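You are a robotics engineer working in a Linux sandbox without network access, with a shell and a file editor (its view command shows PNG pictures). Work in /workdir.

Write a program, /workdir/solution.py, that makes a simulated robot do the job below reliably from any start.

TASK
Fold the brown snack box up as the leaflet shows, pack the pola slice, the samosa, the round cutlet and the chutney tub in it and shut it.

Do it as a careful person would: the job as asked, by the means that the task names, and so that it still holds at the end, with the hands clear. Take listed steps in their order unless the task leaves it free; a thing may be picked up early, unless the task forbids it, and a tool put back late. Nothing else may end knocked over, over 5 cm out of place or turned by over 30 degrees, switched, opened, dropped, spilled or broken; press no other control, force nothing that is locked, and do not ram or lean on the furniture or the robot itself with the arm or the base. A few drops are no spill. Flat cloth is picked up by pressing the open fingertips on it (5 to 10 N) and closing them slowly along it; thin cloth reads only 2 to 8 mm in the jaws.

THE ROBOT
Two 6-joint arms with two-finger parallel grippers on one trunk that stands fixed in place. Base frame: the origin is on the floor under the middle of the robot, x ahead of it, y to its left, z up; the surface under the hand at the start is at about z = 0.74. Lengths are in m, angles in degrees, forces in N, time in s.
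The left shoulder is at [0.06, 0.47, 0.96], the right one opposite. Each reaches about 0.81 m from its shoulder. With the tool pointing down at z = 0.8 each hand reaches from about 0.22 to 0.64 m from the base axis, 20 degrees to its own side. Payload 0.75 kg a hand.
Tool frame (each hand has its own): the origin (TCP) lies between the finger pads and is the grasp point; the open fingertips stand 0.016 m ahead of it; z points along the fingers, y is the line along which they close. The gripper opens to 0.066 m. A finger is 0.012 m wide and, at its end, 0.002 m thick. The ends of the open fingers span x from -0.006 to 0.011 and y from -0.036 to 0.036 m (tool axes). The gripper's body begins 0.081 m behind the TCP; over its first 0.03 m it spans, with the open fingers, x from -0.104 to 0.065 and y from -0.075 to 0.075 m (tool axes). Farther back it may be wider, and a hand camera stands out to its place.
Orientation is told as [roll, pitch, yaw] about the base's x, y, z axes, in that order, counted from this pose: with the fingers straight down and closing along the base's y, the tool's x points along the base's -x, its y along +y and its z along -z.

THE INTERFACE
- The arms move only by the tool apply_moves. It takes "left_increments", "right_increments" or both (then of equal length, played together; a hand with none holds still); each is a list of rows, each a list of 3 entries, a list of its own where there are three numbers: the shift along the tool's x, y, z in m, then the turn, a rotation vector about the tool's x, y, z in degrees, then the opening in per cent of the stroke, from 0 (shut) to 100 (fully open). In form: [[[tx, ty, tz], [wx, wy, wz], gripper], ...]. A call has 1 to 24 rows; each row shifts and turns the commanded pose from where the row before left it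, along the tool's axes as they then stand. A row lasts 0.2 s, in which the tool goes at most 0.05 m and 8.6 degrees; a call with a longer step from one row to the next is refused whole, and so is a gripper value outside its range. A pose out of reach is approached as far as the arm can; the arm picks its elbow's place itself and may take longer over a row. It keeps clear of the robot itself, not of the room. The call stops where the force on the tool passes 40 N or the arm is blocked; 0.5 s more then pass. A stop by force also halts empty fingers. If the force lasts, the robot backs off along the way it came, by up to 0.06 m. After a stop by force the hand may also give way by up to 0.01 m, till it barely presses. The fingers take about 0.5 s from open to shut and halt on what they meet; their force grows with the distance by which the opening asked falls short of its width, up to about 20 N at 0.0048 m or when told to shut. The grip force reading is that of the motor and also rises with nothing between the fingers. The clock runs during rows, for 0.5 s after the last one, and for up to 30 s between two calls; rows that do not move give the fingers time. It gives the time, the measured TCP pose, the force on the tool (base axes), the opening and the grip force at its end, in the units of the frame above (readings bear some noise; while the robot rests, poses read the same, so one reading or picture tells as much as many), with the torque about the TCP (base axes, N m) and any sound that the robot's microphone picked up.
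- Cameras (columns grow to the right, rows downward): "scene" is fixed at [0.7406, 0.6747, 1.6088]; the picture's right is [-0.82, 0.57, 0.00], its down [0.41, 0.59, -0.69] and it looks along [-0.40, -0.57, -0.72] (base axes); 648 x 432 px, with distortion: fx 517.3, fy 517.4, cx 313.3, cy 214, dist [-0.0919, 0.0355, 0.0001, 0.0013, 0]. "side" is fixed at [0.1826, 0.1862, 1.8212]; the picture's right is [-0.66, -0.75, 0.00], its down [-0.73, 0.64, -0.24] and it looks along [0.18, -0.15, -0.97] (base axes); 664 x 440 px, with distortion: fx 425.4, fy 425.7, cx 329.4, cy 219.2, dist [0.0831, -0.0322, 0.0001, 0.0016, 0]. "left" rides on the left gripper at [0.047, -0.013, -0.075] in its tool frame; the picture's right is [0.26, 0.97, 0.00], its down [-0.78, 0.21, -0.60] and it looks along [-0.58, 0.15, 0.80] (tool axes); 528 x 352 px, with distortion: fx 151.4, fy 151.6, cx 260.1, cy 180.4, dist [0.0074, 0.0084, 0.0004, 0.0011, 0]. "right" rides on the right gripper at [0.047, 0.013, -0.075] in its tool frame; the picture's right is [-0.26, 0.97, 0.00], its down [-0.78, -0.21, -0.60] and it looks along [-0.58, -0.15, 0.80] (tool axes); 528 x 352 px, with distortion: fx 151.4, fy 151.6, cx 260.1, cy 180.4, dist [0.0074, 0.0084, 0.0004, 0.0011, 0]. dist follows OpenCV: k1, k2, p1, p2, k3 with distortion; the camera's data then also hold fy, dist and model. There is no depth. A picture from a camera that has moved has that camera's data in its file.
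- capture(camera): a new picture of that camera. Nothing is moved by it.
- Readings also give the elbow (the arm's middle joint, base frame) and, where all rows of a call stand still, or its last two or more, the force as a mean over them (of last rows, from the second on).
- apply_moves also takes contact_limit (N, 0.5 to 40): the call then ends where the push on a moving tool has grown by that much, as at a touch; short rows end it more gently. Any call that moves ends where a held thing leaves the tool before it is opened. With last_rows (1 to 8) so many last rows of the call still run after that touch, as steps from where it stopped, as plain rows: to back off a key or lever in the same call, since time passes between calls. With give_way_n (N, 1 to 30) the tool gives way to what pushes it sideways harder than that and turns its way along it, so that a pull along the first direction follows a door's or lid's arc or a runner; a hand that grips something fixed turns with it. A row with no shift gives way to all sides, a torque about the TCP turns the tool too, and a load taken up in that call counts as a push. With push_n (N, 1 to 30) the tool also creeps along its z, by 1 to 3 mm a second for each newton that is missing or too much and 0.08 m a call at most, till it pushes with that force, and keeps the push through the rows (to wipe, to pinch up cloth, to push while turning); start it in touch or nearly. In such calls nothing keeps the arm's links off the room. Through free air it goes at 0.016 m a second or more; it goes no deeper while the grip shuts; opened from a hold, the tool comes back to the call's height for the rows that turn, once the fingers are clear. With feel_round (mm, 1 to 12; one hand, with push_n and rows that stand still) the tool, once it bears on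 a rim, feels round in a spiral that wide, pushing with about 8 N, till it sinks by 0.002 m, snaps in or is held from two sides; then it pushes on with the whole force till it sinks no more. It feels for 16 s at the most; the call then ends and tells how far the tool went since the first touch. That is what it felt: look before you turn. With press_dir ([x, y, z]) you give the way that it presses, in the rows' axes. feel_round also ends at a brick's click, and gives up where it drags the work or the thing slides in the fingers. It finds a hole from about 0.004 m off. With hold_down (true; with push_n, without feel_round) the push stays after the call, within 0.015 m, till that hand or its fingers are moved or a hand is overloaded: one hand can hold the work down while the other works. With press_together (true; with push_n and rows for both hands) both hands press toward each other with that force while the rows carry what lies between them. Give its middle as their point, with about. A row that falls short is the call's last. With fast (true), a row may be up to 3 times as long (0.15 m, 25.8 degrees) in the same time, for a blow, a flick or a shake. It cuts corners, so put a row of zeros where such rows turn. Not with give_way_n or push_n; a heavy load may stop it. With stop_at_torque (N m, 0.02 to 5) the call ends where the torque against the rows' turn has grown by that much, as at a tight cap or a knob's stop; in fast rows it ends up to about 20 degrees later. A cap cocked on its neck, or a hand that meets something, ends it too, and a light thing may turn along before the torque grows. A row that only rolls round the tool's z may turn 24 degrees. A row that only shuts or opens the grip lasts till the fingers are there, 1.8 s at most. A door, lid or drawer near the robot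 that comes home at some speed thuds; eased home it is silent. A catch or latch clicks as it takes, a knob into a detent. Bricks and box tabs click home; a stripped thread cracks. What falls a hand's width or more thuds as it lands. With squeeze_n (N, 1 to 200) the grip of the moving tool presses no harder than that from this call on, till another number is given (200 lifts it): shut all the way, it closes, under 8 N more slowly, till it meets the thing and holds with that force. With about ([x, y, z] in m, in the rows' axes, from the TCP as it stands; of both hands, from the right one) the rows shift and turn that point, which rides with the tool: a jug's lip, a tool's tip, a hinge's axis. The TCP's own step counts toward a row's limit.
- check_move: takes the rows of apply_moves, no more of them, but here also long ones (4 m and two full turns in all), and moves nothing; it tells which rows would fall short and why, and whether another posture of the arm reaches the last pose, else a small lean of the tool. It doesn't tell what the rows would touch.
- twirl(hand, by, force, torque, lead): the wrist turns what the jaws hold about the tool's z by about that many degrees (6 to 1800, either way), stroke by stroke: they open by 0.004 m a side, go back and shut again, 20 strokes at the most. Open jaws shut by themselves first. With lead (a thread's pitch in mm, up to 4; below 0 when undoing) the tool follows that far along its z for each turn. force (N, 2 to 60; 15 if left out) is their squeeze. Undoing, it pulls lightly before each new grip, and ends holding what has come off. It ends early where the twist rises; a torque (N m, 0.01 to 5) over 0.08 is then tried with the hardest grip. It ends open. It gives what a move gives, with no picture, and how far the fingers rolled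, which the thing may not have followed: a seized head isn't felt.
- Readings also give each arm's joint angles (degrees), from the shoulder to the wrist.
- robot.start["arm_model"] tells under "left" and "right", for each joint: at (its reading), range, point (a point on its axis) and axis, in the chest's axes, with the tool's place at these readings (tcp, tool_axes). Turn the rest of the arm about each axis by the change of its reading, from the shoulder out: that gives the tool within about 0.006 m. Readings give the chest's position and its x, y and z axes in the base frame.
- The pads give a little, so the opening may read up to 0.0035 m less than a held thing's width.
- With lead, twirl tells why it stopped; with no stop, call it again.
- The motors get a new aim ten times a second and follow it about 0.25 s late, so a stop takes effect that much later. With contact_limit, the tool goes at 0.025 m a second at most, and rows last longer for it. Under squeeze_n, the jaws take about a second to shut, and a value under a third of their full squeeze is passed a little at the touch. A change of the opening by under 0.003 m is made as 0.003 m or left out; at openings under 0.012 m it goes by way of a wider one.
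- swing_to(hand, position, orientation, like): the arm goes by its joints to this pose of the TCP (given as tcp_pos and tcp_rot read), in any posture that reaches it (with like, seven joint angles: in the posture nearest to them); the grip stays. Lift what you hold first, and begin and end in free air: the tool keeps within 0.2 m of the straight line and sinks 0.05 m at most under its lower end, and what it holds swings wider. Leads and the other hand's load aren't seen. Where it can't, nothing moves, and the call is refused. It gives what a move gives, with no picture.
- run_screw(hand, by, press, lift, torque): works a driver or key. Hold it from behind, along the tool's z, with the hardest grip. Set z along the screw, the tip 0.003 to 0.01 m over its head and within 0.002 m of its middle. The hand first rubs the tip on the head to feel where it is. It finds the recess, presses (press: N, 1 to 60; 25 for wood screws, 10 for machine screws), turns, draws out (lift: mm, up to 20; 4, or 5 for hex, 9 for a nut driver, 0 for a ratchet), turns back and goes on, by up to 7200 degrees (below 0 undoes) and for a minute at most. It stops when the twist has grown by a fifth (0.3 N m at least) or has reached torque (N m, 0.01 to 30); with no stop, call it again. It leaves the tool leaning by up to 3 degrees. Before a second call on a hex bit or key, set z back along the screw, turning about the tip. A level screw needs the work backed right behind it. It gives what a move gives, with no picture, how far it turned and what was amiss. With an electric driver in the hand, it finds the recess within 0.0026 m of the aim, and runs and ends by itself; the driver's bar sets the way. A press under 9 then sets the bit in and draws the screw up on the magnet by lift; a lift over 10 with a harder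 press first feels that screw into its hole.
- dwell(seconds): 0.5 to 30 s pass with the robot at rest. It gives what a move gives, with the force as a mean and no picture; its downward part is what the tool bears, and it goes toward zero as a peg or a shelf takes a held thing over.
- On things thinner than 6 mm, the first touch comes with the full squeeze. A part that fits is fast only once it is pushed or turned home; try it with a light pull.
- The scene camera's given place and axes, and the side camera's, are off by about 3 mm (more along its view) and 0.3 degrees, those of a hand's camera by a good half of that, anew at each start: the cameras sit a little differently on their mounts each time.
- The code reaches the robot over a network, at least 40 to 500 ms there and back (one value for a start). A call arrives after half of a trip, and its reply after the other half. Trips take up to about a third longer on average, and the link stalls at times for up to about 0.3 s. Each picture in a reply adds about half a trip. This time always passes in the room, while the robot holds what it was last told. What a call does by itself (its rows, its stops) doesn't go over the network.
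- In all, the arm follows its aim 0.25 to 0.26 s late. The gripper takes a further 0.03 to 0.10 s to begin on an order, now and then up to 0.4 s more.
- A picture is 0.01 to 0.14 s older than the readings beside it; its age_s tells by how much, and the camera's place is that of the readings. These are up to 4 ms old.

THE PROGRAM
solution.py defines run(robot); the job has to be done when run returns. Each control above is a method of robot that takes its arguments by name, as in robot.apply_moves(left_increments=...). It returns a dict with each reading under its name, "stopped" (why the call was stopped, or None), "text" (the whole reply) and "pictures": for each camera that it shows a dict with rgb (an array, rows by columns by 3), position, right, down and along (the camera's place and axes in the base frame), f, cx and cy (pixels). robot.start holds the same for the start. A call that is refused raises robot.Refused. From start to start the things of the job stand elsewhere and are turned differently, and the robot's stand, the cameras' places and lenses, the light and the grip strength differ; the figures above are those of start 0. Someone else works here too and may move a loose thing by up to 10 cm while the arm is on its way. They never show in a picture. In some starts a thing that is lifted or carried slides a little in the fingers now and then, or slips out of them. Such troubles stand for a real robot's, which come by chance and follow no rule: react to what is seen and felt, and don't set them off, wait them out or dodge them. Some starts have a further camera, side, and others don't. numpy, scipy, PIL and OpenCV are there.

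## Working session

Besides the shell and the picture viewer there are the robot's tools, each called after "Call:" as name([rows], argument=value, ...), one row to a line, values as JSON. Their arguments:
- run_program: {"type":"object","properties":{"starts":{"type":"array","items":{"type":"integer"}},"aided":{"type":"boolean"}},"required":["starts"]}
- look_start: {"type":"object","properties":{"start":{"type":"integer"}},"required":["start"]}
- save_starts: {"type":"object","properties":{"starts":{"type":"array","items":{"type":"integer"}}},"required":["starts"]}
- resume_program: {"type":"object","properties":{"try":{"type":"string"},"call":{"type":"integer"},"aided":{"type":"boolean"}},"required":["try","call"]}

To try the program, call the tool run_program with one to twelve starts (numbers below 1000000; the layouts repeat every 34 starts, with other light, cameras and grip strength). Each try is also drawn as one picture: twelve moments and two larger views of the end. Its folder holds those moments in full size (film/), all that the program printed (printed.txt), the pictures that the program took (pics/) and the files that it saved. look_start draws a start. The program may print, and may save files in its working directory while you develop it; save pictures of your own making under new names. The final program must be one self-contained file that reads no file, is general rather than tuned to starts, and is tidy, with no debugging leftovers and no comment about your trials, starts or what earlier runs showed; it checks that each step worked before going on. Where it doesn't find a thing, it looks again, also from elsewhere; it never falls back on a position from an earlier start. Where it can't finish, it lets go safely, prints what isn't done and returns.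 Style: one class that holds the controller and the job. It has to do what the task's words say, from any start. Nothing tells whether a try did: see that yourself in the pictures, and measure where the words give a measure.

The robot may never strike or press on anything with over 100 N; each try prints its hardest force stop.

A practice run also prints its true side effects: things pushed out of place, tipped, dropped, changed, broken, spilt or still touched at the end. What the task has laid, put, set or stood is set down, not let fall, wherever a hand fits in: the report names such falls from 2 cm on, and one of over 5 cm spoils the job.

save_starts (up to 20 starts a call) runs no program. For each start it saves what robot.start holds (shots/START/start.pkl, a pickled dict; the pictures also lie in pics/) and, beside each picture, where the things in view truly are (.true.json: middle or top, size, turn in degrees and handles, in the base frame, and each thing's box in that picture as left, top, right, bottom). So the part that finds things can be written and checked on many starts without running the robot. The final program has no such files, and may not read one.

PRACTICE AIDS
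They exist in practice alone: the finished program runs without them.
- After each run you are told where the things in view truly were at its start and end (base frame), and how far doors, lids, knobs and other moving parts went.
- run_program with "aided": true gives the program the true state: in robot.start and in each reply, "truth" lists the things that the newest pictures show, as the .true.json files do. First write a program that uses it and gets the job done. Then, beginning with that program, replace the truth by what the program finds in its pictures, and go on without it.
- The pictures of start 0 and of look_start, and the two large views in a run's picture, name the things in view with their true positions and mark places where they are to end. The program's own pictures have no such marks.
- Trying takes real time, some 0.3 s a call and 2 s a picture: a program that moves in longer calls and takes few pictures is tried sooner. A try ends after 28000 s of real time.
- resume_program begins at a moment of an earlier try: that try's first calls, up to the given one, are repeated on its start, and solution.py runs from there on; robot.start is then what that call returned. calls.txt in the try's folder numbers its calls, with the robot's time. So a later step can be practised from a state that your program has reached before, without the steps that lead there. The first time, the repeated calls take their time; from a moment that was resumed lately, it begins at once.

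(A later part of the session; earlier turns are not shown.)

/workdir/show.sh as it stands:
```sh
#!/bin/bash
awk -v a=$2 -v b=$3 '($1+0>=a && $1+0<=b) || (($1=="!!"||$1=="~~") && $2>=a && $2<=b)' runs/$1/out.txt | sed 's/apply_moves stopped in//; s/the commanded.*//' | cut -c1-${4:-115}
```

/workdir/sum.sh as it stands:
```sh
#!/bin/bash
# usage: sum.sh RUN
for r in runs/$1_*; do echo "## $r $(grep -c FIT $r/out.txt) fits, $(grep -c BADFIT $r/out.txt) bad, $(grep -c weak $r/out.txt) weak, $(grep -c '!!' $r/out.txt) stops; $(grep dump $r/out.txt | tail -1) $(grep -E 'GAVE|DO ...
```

```bash
cd /workdir && cp keep/solution_136.py solution.py; ./sum.sh 137
```

```text
## runs/137_start1024 129 fits, 16 bad, 0 weak, 12 stops; dump 813 step 12 real 935s GAVE UP
871 TROUBLE ('the lid does not go right down')
    press_home < tuck_in < shut_lid < attempt
914 TROUBLE ('the right arm was stopped')
965 TROUBLE ('the right arm was stopped')
1015 TROUBLE ('the right arm was stopped')
1068 TROUBLE ('the right arm was stopped')
1118 TROUBLE ('the right arm was stopped')
1165 TROUBLE ('the right arm was stopped')
 home o 51.1 tilt=0
## runs/137_start1032 116 fits, 5 bad, 0 weak, 6 stops; dump 927 step 13 real 1128s DONE
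699 TROUBLE ('the lid is out of reach')
    raise_lid < raise_back < attempt
 home o 53.8 lid=94 tuck=86
## runs/137_start1033 55 fits, 0 bad, 0 weak, 1 stops; dump 235 step 2 real 276s GAVE UP
243 TROUBLE ('the far front ear is out of reach')
    turn_ear < turn_ears < attempt
251 TROUBLE ('the far front ear is out of reach')
    turn_ear < turn_ears < attempt
259 TROUBLE ('the far front ear is out of reach')
    turn_ear < turn_ears < attempt
267 TROUBLE ('the far front ear is out of reach')
    turn_ear < turn_ears < attempt
275 TROUBLE ('the far front ear is out of reach')
    turn_ear < turn_ears < attempt
283 TROUBLE ('the far front ear is out of reach')
    turn_ear < turn_ears < attempt
## runs/137_start1034 105 fits, 3 bad, 0 weak, 5 stops; dump 861 step 13 real 1142s DONE
 home o 53.9 lid=94 tuck=86
## runs/137_start1035 105 fits, 2 bad, 0 weak, 8 stops; dump 865 step 13 real 1081s DONE
 home o 54.4 lid=94 tuck=86
## runs/137_start1036 124 fits, 3 bad, 0 weak, 3 stops; dump 1000 step 13 real 1194s DONE
863 TROUBLE ('the box has moved')
    carry < pack < attempt
 home o 54.3 lid=94 tuck=86 ns=89
## runs/137_start1037 118 fits, 0 bad, 0 weak, 5 stops; dump 725 step 8 real 849s GAVE UP
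743 TROUBLE ('the pola slice has moved')
    food_shift < carry < pack < attempt
761 TROUBLE ('the pola slice has moved')
    food_shift < carry < pack < attempt
780 TROUBLE ('the pola slice has moved')
    food_shift < carry < pack < attempt
802 TROUBLE ('the pola slice has moved')
    food_shift < carry < pack < attempt
824 TROUBLE ('the pola slice has moved')
    food_shift < carry < pack < attempt
843 TROUBLE ('the pola slice has moved')
    food_shift < carry < pack < attempt
## runs/137_start1038 107 fits, 5 bad, 0 weak, 5 stops; dump 893 step 13 real 1010s DONE
 home o 53.8 lid=94 tuck=86
## runs/137_start1039 119 fits, 4 bad, 1 weak, 4 stops; dump 974 step 13 real 1133s DONE
 home o 53.7 lid=94 tuck=85 fs=90 T=383,30,0
## runs/137_start1040 111 fits, 2 bad, 0 weak, 4 stops; dump 906 step 13 real 1178s DONE
 home o 53.8 lid=94 tuck=86
## runs/137_start1041 121 fits, 43 bad, 3 weak, 1 stops; dump 931 step 13 real 1096s DONE
 home o 54.5 lid=94 tuck=86
## runs/137_start1045 123 fits, 7 bad, 1 weak, 5 stops; dump 1017 step 13 real 1236s DONE
471 TROUBLE ('the top of the front wall is not creased')
    raise_front < attempt
 home o 54.2 lid=94 tuck=86
```

```bash
cd /workdir && cmp solution.py keep/solution_136.py && echo same; echo "## 1033"; grep -E "place|TROUBLE|grip|FIT|dump" runs/137_start1033/out.txt | sed -n '/place/,$p' | grep -E "place|TROUBLE|grip|dump" | cut -c1-120 | head -12; echo "## 1037"; ./show.sh 137_start1037 725 782 130 | grep -v FIT
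```

```text
same
## 1033
 25 place blank 390,160 0.000 now 0.147 l 3,29,97 e 0,1,-3 F 5,-2,-1 o 66.1 T=472,78,-19
105 place sides 430,220 0.036 now 0.142 l 109,-3,81 e -1,-1,-3 F 0,0,-2 o 66.1 
108 grip far side 0 (1, 0) l 96,-3,37 e -3,0,-3 F -1,-1,6 o 2.3 fs=88
dump 235 step 2 real 276s
235 place sides 430,220 0.036 now 0.059 l -77,-3,82 e 0,0,-2 F 1,1,-2 o 66.1 
238 grip near side 0 (-1, 0) l -98,-1,36 e -1,2,-4 F 0,0,5 o 2.3 ns=90 T=461,221,2
243 TROUBLE Failure('the far front ear is out of reach') l -98,-1,88 e 1,0,-1 F 1,0,-2 o 40.3 ns=88 T=436,218,0
251 TROUBLE Failure('the far front ear is out of reach') l 1,1,167 e 1,1,-3 F -5,3,-1 o 66.1 
259 TROUBLE Failure('the far front ear is out of reach') l -1,1,168 e -1,1,-2 F -4,4,0 o 66.1 
267 TROUBLE Failure('the far front ear is out of reach') l 0,-1,169 e 0,-1,-1 F -5,2,0 o 66.1 
275 TROUBLE Failure('the far front ear is out of reach') l -1,1,168 e -1,1,-2 F -2,1,0 o 66.1 
283 TROUBLE Failure('the far front ear is out of reach') l -2,-1,169 e -2,-1,-1 F -4,3,0 o 66.1 
## 1037
725 place packing 380,55 0.005 now 0.043 l -91,173,179 e -1,0,1 F 1,0,-2 o 50.1 lid=-1 T=417,75,6
729 grip near side 0 (-1, 0) l -100,-1,35 e -3,2,-4 F 1,-1,3 o 2.2 T=414,75,5
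739 seen pola slice 0.91 [ 0.538 -0.204  0.75 ] 80 r 154,-268,109 e -1,-1,-1 F -5,-3,0 o 65.9 back=32 T=379,55,0
743 again None 1.00 r 157,-269,67 e 0,0,0 F 0,1,3 o 65.9 
743 TROUBLE Failure('the pola slice has moved') l -79,546,261 e -2,0,1 F 2,1,0 o 65.9 
757 seen pola slice 0.91 [ 0.538 -0.204  0.75 ] 80 r 158,-269,109 e 0,-4,-1 F -6,-3,0 o 65.9 
761 again None 0.99 r 160,-269,67 e 0,-1,0 F 0,0,0 o 65.9 
761 TROUBLE Failure('the pola slice has moved') l -82,545,261 e -3,0,1 F 1,0,1 o 65.9 
775 seen pola slice 0.91 [ 0.538 -0.204  0.75 ] 80 r 156,-264,111 e -1,0,1 F -6,-3,-1 o 65.9 
780 again None 0.99 r 160,-268,67 e 1,0,-1 F 1,0,1 o 65.9 
780 TROUBLE Failure('the pola slice has moved') l -81,546,261 e -3,0,1 F 0,0,0 o 65.9 
```

```bash
cd /workdir && ./show.sh 137_start1024 813 916 120; echo; echo "## good one"; sed -n '/shutting the lid/,$p' runs/137_start1040/out.txt | cut -c1-110 | grep -v FIT | head -24
```

```text
813 seen chutney tub 0.82 [ 0.348  -0.0036  0.743 ] 0 r -37,-45,98 e 1,0,-2 F -4,-6,-1 o 65.9 
815 FIT 103 0.66 d -2,3 -0.7 
822 stop r -1,-113,16 e -1,0,-2 F 0,-1,13 o 60.1 T=390,38,1
826 risen (-1, 0) 17 l 2,58,150 e 2,1,-3 F -3,5,0 o 60.1 back=90 lid=30 T=390,35,0
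829 pushed l -1,30,100 e -1,-2,0 F 1,-1,3 o 60.1 lid=63 nbe=90 T=391,27,0
834 FIT 230 0.87 d 0,2 0.1 back=90/90
840 astride (1, 0) r -3,-74,126 e 0,0,0 F 4,4,0 o 46.0 lid=68
850 stop l 2,112,17 e 2,-1,-1 F -3,3,13 o 60.1 back=90 tuck=61 T=391,25,0
851 tuck r -3,-74,122 e 0,0,0 F 4,4,0 o 43.3 back=85 lid=74 tuck=66
852 tuck r -3,-75,118 e 0,-1,0 F 4,2,0 o 40.6 tuck=76
853 tuck r -3,-75,114 e 0,0,0 F 4,2,0 o 37.8 lid=75 tuck=88
854 tuck r -4,-74,111 e -1,0,0 F 5,0,0 o 35.5 tuck=100
855 down 163 r -4,-76,105 e -1,1,1 F 1,-2,3 o 35.5 lid=77 tuck=101
856 down 165 r -4,-78,99 e -1,0,0 F -3,-6,2 o 35.5 lid=79 tuck=97 fw=93
   !! 857  row 2 (right hand): the held thing left the tool; 
861 down 168 r -3,-80,92 e 0,-1,0 F 3,-2,0 o 32.8 back=86 lid=82 tuck=87 T=392,28,0
862 down 171 r -2,-79,89 e 1,2,6 F -2,-6,11 o 33.1 T=392,29,0
863 press (172, -25, 1) r -5,-81,83 e -2,10,6 F 0,4,8 o 55.8 back=87 tuck=89 T=392,28,0
864 press (174, -10, 2) r -5,-81,91 e -2,10,11 F -5,-3,12 o 54.6 back=86 tuck=88 T=392,25,0
865 press (178, 0, 3) r -5,-78,95 e -2,10,23 F -7,-7,22 o 53.4 top=82 inner=97 T=393,26,0
866 home 4 r -3,-76,94 e 0,13,30 F -7,-5,30 o 53.0 top=89 inner=90 T=395,28,0
867 home 8 r -3,-76,94 e 0,13,30 F -8,-8,33 o 53.4 top=92 inner=87 lid=82 ns=89 fs=89
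868 home 12 r -3,-76,93 e 0,13,29 F -6,-5,39 o 53.4 top=94 inner=85
871 TROUBLE Failure('the lid does not go right down') l -1,155,97 e -1,0,0 F 3,-2,-3 o 60.1 T=390,19,0
878 FIT 223 0.86 d -1,3 0.1 top=79/95! inner=100/84! back=88/86 lid=82/82 tuck=83/88
882 BADFIT 289 0.89 d 0,2 -0.0 top=79/95! inner=100/84! back=85/86 tuck=78/88!
886 risen (-1, 0) 17 l 1,33,82 e 1,3,-1 F -4,4,3 o 60.1 T=391,17,0
887 pushed l 2,30,82 e 2,3,-1 F -4,5,3 o 60.1 T=391,15,-1
890 FIT 123 0.82 d 2,2 0.4 top=79/95! inner=100/84! back=84/86 lid=64/82! tuck=78/88!
893 astride (-1, 0) r 5,-71,122 e 2,2,-1 F 5,4,-1 o 42.1 
900 stop l 0,112,17 e 0,0,-1 F -3,4,15 o 60.1 T=391,12,-1
901 tuck r 3,-70,119 e 0,4,-1 F 5,5,-2 o 42.1 
902 tuck r 2,-69,116 e -1,5,-1 F 5,5,-1 o 39.0 
903 tuck r 0,-68,114 e -3,7,0 F 4,5,-2 o 35.9 
904 tuck r -2,-66,110 e -5,8,0 F 4,5,-2 o 35.9 
905 down 163 r -2,-66,108 e -5,11,4 F 0,0,9 o 35.5 
906 down 165 r -1,-66,108 e -4,12,9 F -4,-4,9 o 35.5 
907 down 168 r -1,-65,106 e -4,15,15 F -5,-6,15 o 31.6 
908 down 171 r 0,-63,106 e -3,18,23 F -4,-4,21 o 31.2 T=392,12,-1
909 press (172, -25, 1) r 0,-59,111 e -3,32,34 F -3,7,24 o 50.3 back=90 lid=78 tuck=93
910 press (174, -10, 2) r 0,-64,109 e -3,26,30 F -4,3,22 o 52.3 T=392,10,-1 tilt=8
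911 press (178, 0, 3) r 0,-63,105 e -3,26,32 F -5,0,24 o 53.0 T=392,9,-1 tilt=10
912 home 4 r 0,-59,102 e -3,30,38 F -3,5,31 o 52.6 T=392,0,-1 tilt=0
913 home 8 r 0,-58,101 e -3,32,37 F 0,8,34 o 52.3 back=88 lid=81 tuck=89
   !! 914  row 8 (right hand): the force on the tool passed its limit at 40 N (the reading []
914 TROUBLE Failure('the right arm was stopped') l 1,111,17 e 0,0,0 F 1,-1,0 o 60.1 inner=84 back=86 lid=82 tuck=88

## good one
== shutting the lid
854 stop r 0,-112,18 e 0,0,0 F -1,-2,14 o 60.1 back=33 T=390,37,0
858 risen (-1, 0) 17 l 1,57,148 e 1,0,-4 F -2,4,1 o 59.9 back=90 lid=33 T=390,35,0
861 pushed l -2,30,98 e -2,-2,-2 F 0,0,2 o 60.1 lid=68 fbe=90 T=391,29,0
870 astride (1, 0) r -1,-75,126 e 2,-1,-1 F -4,-6,0 o 47.1 lid=69 T=391,30,0
880 stop l 1,111,19 e 1,-1,1 F -1,3,14 o 60.1 back=87 lid=71 tuck=62 T=391,26,0
881 tuck r -1,-75,122 e 2,-1,0 F 5,3,0 o 44.5 back=85 lid=74 tuck=67
882 tuck r -1,-75,118 e 2,0,0 F 4,3,0 o 41.9 tuck=81
883 tuck r -1,-75,114 e 2,0,0 F 3,1,0 o 38.4 lid=76 tuck=94
884 tuck r -1,-75,110 e 2,0,-1 F 3,0,0 o 34.8 lid=76 tuck=108
885 down 163 r -1,-76,104 e 2,0,-1 F 1,-3,3 o 34.8 lid=78
886 down 165 r -1,-78,99 e 2,0,-1 F -1,-6,2 o 34.8 lid=79 tuck=106 fw=95
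887 down 168 r -1,-80,91 e 2,0,-1 F -3,-7,1 o 34.7 back=86 lid=81 tuck=104
888 down 171 r -1,-80,84 e 2,1,1 F 0,-4,3 o 31.9 lid=84 tuck=110
889 press (172, -25, 1) r -4,-89,77 e -1,3,-1 F -2,-2,2 o 54.2 lid=85 tuck=90 T=391,25,0
890 press (174, -10, 2) r -2,-90,79 e 1,1,-1 F -4,-3,2 o 54.1 lid=87
891 press (178, 0, 3) r -2,-89,71 e 1,0,-2 F -3,-4,3 o 54.0 back=87 lid=91 tuck=88
892 home 4 r -4,-90,62 e -1,-1,-2 F -3,-3,6 o 53.8 lid=94 tuck=86
dump 906 step 13 real 1178s
DONE
```

```bash
cd /workdir && wc -l src/* solution.py && cat src/f_lid.py src/h_job.py
```

```text
   237 src/a_geom.py
   384 src/b_vision.py
   113 src/c_arm.py
   456 src/d_control.py
   396 src/e_fold.py
   171 src/f_lid.py
   172 src/g_pack.py
   123 src/h_job.py
  2005 solution.py
  4057 total
    # ------------------------------------------------------------ back wall and lid

    def raise_lid(self, goal=94):
        """Take the near wing by its faces and pull the back wall and the lid up with it."""
        def grip(back, flip, lean, height=0.02, pull=0.0):
            box = dict(self.box, back=back, lid=0)
            point = in_plane(crease_frame(box, 'near wing', -0.01), 0.003, height)
            R = turn(box['R'][:, 0], 0.55 * back + lean) @ jaws_across(
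                crease_frame(dict(box, back=0), 'near wing'), 0, flip, 0)
            return pressing(tip_at(point, R), point, pull * panel_frames(box)['lid'][0][:, 1])

        hand, way = 'left', np.linspace(self.box['back'], goal, 13)
        style = self.style(hand, lambda *style: [grip(way[0], *style, 0.065)] + [grip(back, *style) for back in way[::4]],
                           (0, 8, -8))
        if style is None:
            raise Failure('the lid is out of reach')
        self.approach(hand, grip(way[0], *style, 0.065), 0.05)
        self.unsure['back'] = [dict(back=back, lid=-2) for back in np.arange(0, 60, 1.5)]
        self.follow(hand, [grip(way[0], *style, 0.05), grip(way[0], *style), dict(opening=0, rows=7)], speed=0.08, squeeze_n=7)
        self.trace(hand, f'grip {style}')
        self.follow(hand, [grip(back, *style, pull=1.0) for back in way[1:]] + [dict(rows=14)], speed=0.08)
        self.trace(hand, 'raised')
        self.follow(hand, [grip(back, *style) for back in np.linspace(goal, 42, 7)[1:]], speed=0.08)
        self.let_go(hand, 0.05, 0.055)
        self.trace(hand, 'off')
        self.lift_off('right')
        self.look(hand, 'scene')

    def stop_box(self, hand, name, look):
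        """Stand the fingers on the table against the front or back wall, so that the box cannot slide."""
        def pose(flip, lean, off=0.0, up=0.0, force=0.0):
            crease = crease_frame(self.box, name)
            R = turn(crease.axis, -28) @ jaws_across(crease_frame(self.box, 'near side'), lean, flip, 0)
            point = in_plane(crease, 0.0105 + off, up - CARD / 2)
            return pressing(tip_at(point, R), point, -force * Z)

        style = self.style(hand, lambda *style: [pose(*style, 0.015, 0.07), pose(*style)], (0,))
        if style is None:
            raise Failure(f'the {name} wall is out of reach')
        if look:
            self.approach(hand, pose(*style, 0.015, 0.07), 0.06)
        else:
            self.travel(hand, pose(*style, 0.015, 0.07)['p'], pose(*style)['R'], 0.06)
        self.follow(hand, [pose(*style, 0.012, 0.02)], speed=0.08)
        self.follow(hand, [pose(*style, 0, 0.005)], speed=0.04)
        self.settle(hand)
        self.follow(hand, [pose(*style), dict(pose(*style, force=12), rows=3)], speed=0.04)
        self.trace(hand, 'stop')

    def push_lid(self, goal=68):
        """Push the lid over from behind with the left hand, while the right one keeps the box from sliding.

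        Toward the end the left hand leans well back, which leaves room for the right one."""
        def pose(back, lid, flip, lean, off=0.0, force=0.0):
            R, t = panel_frames(dict(self.box, back=back, lid=lid))['lid']
            late = np.clip((back + lid - 120) / 35, 0, 1)
            tool = turn(self.box['R'][:, 0], -25 - late * more) @ jaws_across(crease_frame(self.box, 'near side'), lean, flip, 0)
            end = t + R @ [0, 0.345, -CARD / 2]
            behind = np.clip((105 - back - lid) / 40, 0, 1)
            point = ((1 - behind) * (t + R @ [0, 0.25 - 0.015 * late, -CARD / 2 - 0.003])
                     + behind * (end + 0.03 * tool[:, 2] + 0.014 * np.cross(self.box['R'][:, 0], tool[:, 2])))
            point = point + off * self.box['R'][:, 1]
            return pressing(dict(p=point - tool @ [0.003, 0, 0.016], R=tool), point, force * R[:, 2])

        if self.box['back'] + self.box['lid'] < 138:
            self.stop_box('right', 'front', True)
        back, lid = self.box['back'], self.box['lid']
        upright = np.clip(back + lid - 75, 32, 48)
        rising = [(angle, min(lid, 90 + upright - angle)) for angle in np.linspace(back, 90, 7)]
        rising += [(90, angle) for angle in np.linspace(rising[-1][1], upright, 5)[1:]]
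        sinking = [(90, angle) for angle in np.linspace(upright, goal, 7)[1:]]
        if back + lid >= 138:
            rising, sinking = [(back, lid)], [(90, max(goal, back + lid - 90))]
        for more in (17, 12, 7):
            style = self.style('left', lambda *style: [pose(back, lid, *style, 0.025)]
                               + [pose(*fold, *style) for fold in (rising + sinking)[::-3][::-1]], (0,))
            if style:
                break
        else:
            raise Failure('the lid is out of reach')
        start = pose(back, lid, *style, 0.025)
        self.travel('left', start['p'], start['R'], 0.06)
        self.lid_unsure()
        self.follow('left', [pose(*fold, *style, force=1) for fold in rising], speed=0.06)
        self.trace('left', f'risen {style} {more}')
        if self.arms['right'].load.any():
            self.lift_off('right')
            self.follow('right', [dict(p=self.aimed('right')[0] - 0.1 * self.box['R'][:, 1])])
        self.follow('left', [pose(*fold, *style, force=1) for fold in sinking], speed=0.06)
        self.trace('left', 'pushed')
        self.box.update(back=90, lid=goal - 4)

    def lid_unsure(self):
        self.unsure = dict(back=LID_FOLDS)
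        self.may_be('tuck', 45, 90, 5)

    def on_lid(self, total, tilt, force, flip, lean):
        """One fingertip on the lid near its end, with the back wall and the lid folded this far together."""
        R, t = panel_frames(dict(self.box, back=86.5, lid=total - 86.5))['lid']
        point, tool = t + R @ [0, 0.316, -CARD / 2], jaws_across(crease_frame(self.box, 'front'), tilt, flip, lean)
        return dict(pressing(tip_at(point, tool, -flip * 0.027), point, -force * Z), opening=0.054, rows=3)

    def tuck_in(self):
        """Take the lid over from the left hand, curl its tuck in behind the front wall and press it shut."""
        def astride(total, tuck, flip, lean, off=0.0, push=0.0):
            """One fingertip on the lid near its end and the other on the tuck's outer face."""
            frames = panel_frames(dict(self.box, back=85.5, lid=total - 85.5, tuck=tuck))
            (R, t), (R_tuck, t_tuck), crease = frames['lid'], frames['tuck'], crease_frame(self.box, 'front')
            inner = t + R @ [0, 0.316, -CARD / 2 - off]
            outer = t_tuck + R_tuck @ [0, np.interp(total, [163, 170], [0.368, 0.362]), -CARD / 2 - off]
            span = outer - inner
            tool = jaws_across(crease, np.degrees(np.arctan2(span[2], span @ crease.out)), flip, lean)
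            return dict(pressing(tip_at((inner + outer) / 2, tool), outer, 0.7 * (off == 0) * R[:, 2] - push * R[:, 1]),
                        opening=np.linalg.norm(span))

        hand, total, tuck = 'right', self.box['back'] + self.box['lid'], self.box['tuck']
        style = self.style(hand, lambda *style: [astride(total, tuck, *style, 0.02), astride(161, 103, *style),
                                                 astride(171, 100, *style), self.on_lid(180, 0, 0, *style)])
        if style is None:
            raise Failure('the tuck is out of reach')
        over = astride(total, tuck, *style, 0.03)
        self.unsure = dict(back=[dict(back=back, lid=total - back) for back in (76, 83, 90) for total in range(138, 171, 2)])
        try:
            self.approach(hand, dict(over, p=over['p'] + 0.03 * crease_frame(self.box, 'front').out))
        finally:
            self.lid_unsure()
        total, tuck = self.box['back'] + self.box['lid'], self.box['tuck']
        self.follow(hand, [astride(total, tuck, *style, 0.012)], speed=0.06)
        self.settle(hand)
        self.follow(hand, [astride(angle, tuck, *style) for angle in np.linspace(total, 158, 4)], speed=0.04)
        self.trace(hand, f'astride {style}')
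        p, R = self.aimed('left')
        self.follow('left', [dict(p=p - 0.03 * R[:, 2], load=np.zeros(6)),
                             dict(p=p - 0.03 * R[:, 2] + 0.1 * self.box['R'][:, 1])])
        self.stop_box('left', 'back', False)
        for t in (0.25, 0.5, 0.75, 1):
            self.keep_on(hand, astride(158 + 3 * t, tuck + t * (104 - tuck), *style, push=3 * t), rate=20)
            self.trace(hand, 'tuck')
        for total in (163, 165, 168, 171):
            self.keep_on(hand, astride(total, 104 - 0.5 * (total - 161), *style, push=3))
            self.trace(hand, f'down {total}')
        for stop in ((172, -25, 1), (174, -10, 2), (178, 0, 3)):
            self.keep_on(hand, self.on_lid(*stop, *style))
            self.trace(hand, f'press {stop}')
        self.press_home(style)

    def press_lid(self):
        """Press down a lid whose tuck is already behind the front wall."""
        total = self.box['back'] + self.box['lid']
        style = self.style('right', lambda *style: [self.on_lid(angle, 0, 0, *style) for angle in (total - 10, 181)])
        if style is None:
            raise Failure('the lid is out of reach')
        self.approach('right', self.on_lid(total - 10, 0, 0, *style))
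        self.lid_unsure()
        self.press_home(style)

    def press_home(self, style):
        """Press ever harder till the fingertip is down at the height of the shut lid, and take both hands off."""
        hand = 'right'
        for force in (4, 8, 12):
            self.keep_on(hand, dict(self.on_lid(181, 0, force, *style), rows=8))
            self.trace(hand, f'home {force}')
            if (home := self.pose(hand)[0][2] < self.aimed(hand)[0][2] + 0.002):
                break
        self.follow(hand, [dict(rows=10)])
        self.lift_off('left')
        self.lift_off(hand)
        self.box.update(back=87, lid=93, tuck=87)
        if not home:
            raise Failure('the lid does not go right down')

    # ------------------------------------------------------------ the steps

    def raise_sides(self):
        for name, stage in (('far side', 'blank'), ('near side', 'sides')):
            if self.box[name] < 85:
                self.fold_flap(name, 156, 85, stage)

    def turn_ears(self):
        for name, goal, least in (('far front ear', 154, 78), ('near front ear', 154, 78),
                                  ('far back ear', 163, 83), ('near back ear', 163, 83)):
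            if self.box[name] < least:
                self.place_box('sides')
                self.turn_ear(name, goal)
            if self.box[name] < least:
                raise Failure(f'the {name} does not stay in')

    def crease_flange(self):
        self.fold_flap('inner', 55, 12, 'sides')

    def hold_at(self, stage):
        """Have the box at the place for a stage, held down by the left hand."""
        self.place_box(stage)
        if not self.arms['left'].load.any():
            self.hold_down('left', 0.04, 25)

    def raise_front(self):
        if self.box['front'] < 25 and self.box['top'] < 25:
            self.hold_at('lifting')
            self.lift_front()
            if self.box['front'] < 25:
                raise Failure('the front wall does not stay up')
        if self.box['top'] < 35:
            self.hold_at('front')
            self.crease_top()
        if self.box['top'] < 35:
            raise Failure('the top of the front wall is not creased')

    def lock_front(self):
        if self.box['front'] < 84:
            self.hold_at('front')
            self.roll_front()
        self.lift_off('left')
        if self.box['front'] >= 84 and self.clicks < 2:
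            self.press_front()
        if not self.clicks:
            self.unsure['front'] = HALF_ROLLED + ROLLED
            raise Failure('the tabs of the front wall have not clicked')
        self.box.update(LOCKED)

    def fold_lid_flaps(self):
        for name, goal, least in (('near wing', 160, 88), ('far wing', 160, 88), ('tuck', 98, 47)):
            if self.box[name] < least:
                self.fold_flap(name, goal, least, 'lid')

    def raise_back(self):
        if self.box['back'] < 20:
            self.fold_lid_flaps()
            self.place_box('lid')
            self.hold_down('right', -0.01, 18)
            self.raise_lid()
        if self.box['back'] < 20:
            self.may_be('near wing', 0, 105)
            raise Failure('the back wall does not stay up')

    def shut_lid(self):
        if self.box['back'] + self.box['lid'] < 170:
            self.push_lid()
            self.tuck_in()
        else:
            self.press_lid()
        self.recover()
        if self.box['back'] + self.box['lid'] < 175:
            raise Failure('the lid does not stay shut')

    def recover(self):
        """Clear the hands and see how things stand: first from afar, so that a hand can go over the box safely."""
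        self.withdraw()
        if self.room is not None:
            unsure = self.unsure
            with contextlib.suppress(Failure):
                self.look(*self.fixed)
            self.unsure = unsure
            hand, y = ('right', -0.07) if self.box['back'] > 20 else ('left', 0)
            self.view_from(hand, self.at(0, y, 0), 0.17)
            self.look(hand, *self.fixed)

    def steps(self):
        return ([('finding the blank', self.survey), ('raising the sides', self.raise_sides),
                 ('turning the ears in', self.turn_ears), ('creasing the flange', self.crease_flange),
                 ('raising the front wall', self.raise_front), ('locking the front wall', self.lock_front),
                 ('folding the flaps of the lid', self.fold_lid_flaps), ('raising the back wall', self.raise_back)]
                + [(f'packing the {name}', functools.partial(self.pack, name)) for name in FOODS]
                + [('shutting the lid', self.shut_lid)])

    def attempt(self, step, tries=7):
        """Do a step, again after each mishap; returns whether it has worked."""
        self.trouble = None
        for _ in range(tries):
            try:
                if self.trouble:
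                    self.recover()
                step()
                return True
            except Exception as trouble:
                self.trouble = trouble
                self.trace('left', f'TROUBLE {trouble!r}')
                if not isinstance(trouble, Failure):
                    self.drop_commands()
        return False

    def work(self):
        steps = self.steps()
        while steps and self.attempt(steps[0][1]):
            steps.pop(0)
        self.withdraw()
        if steps:
            print(f'Stopped because {self.trouble}. Not done: {", ".join(what for what, _ in steps)}.')
        else:
            print('The box is folded, packed and shut.')


def run(robot):
    BoxPacker(robot).work()
```

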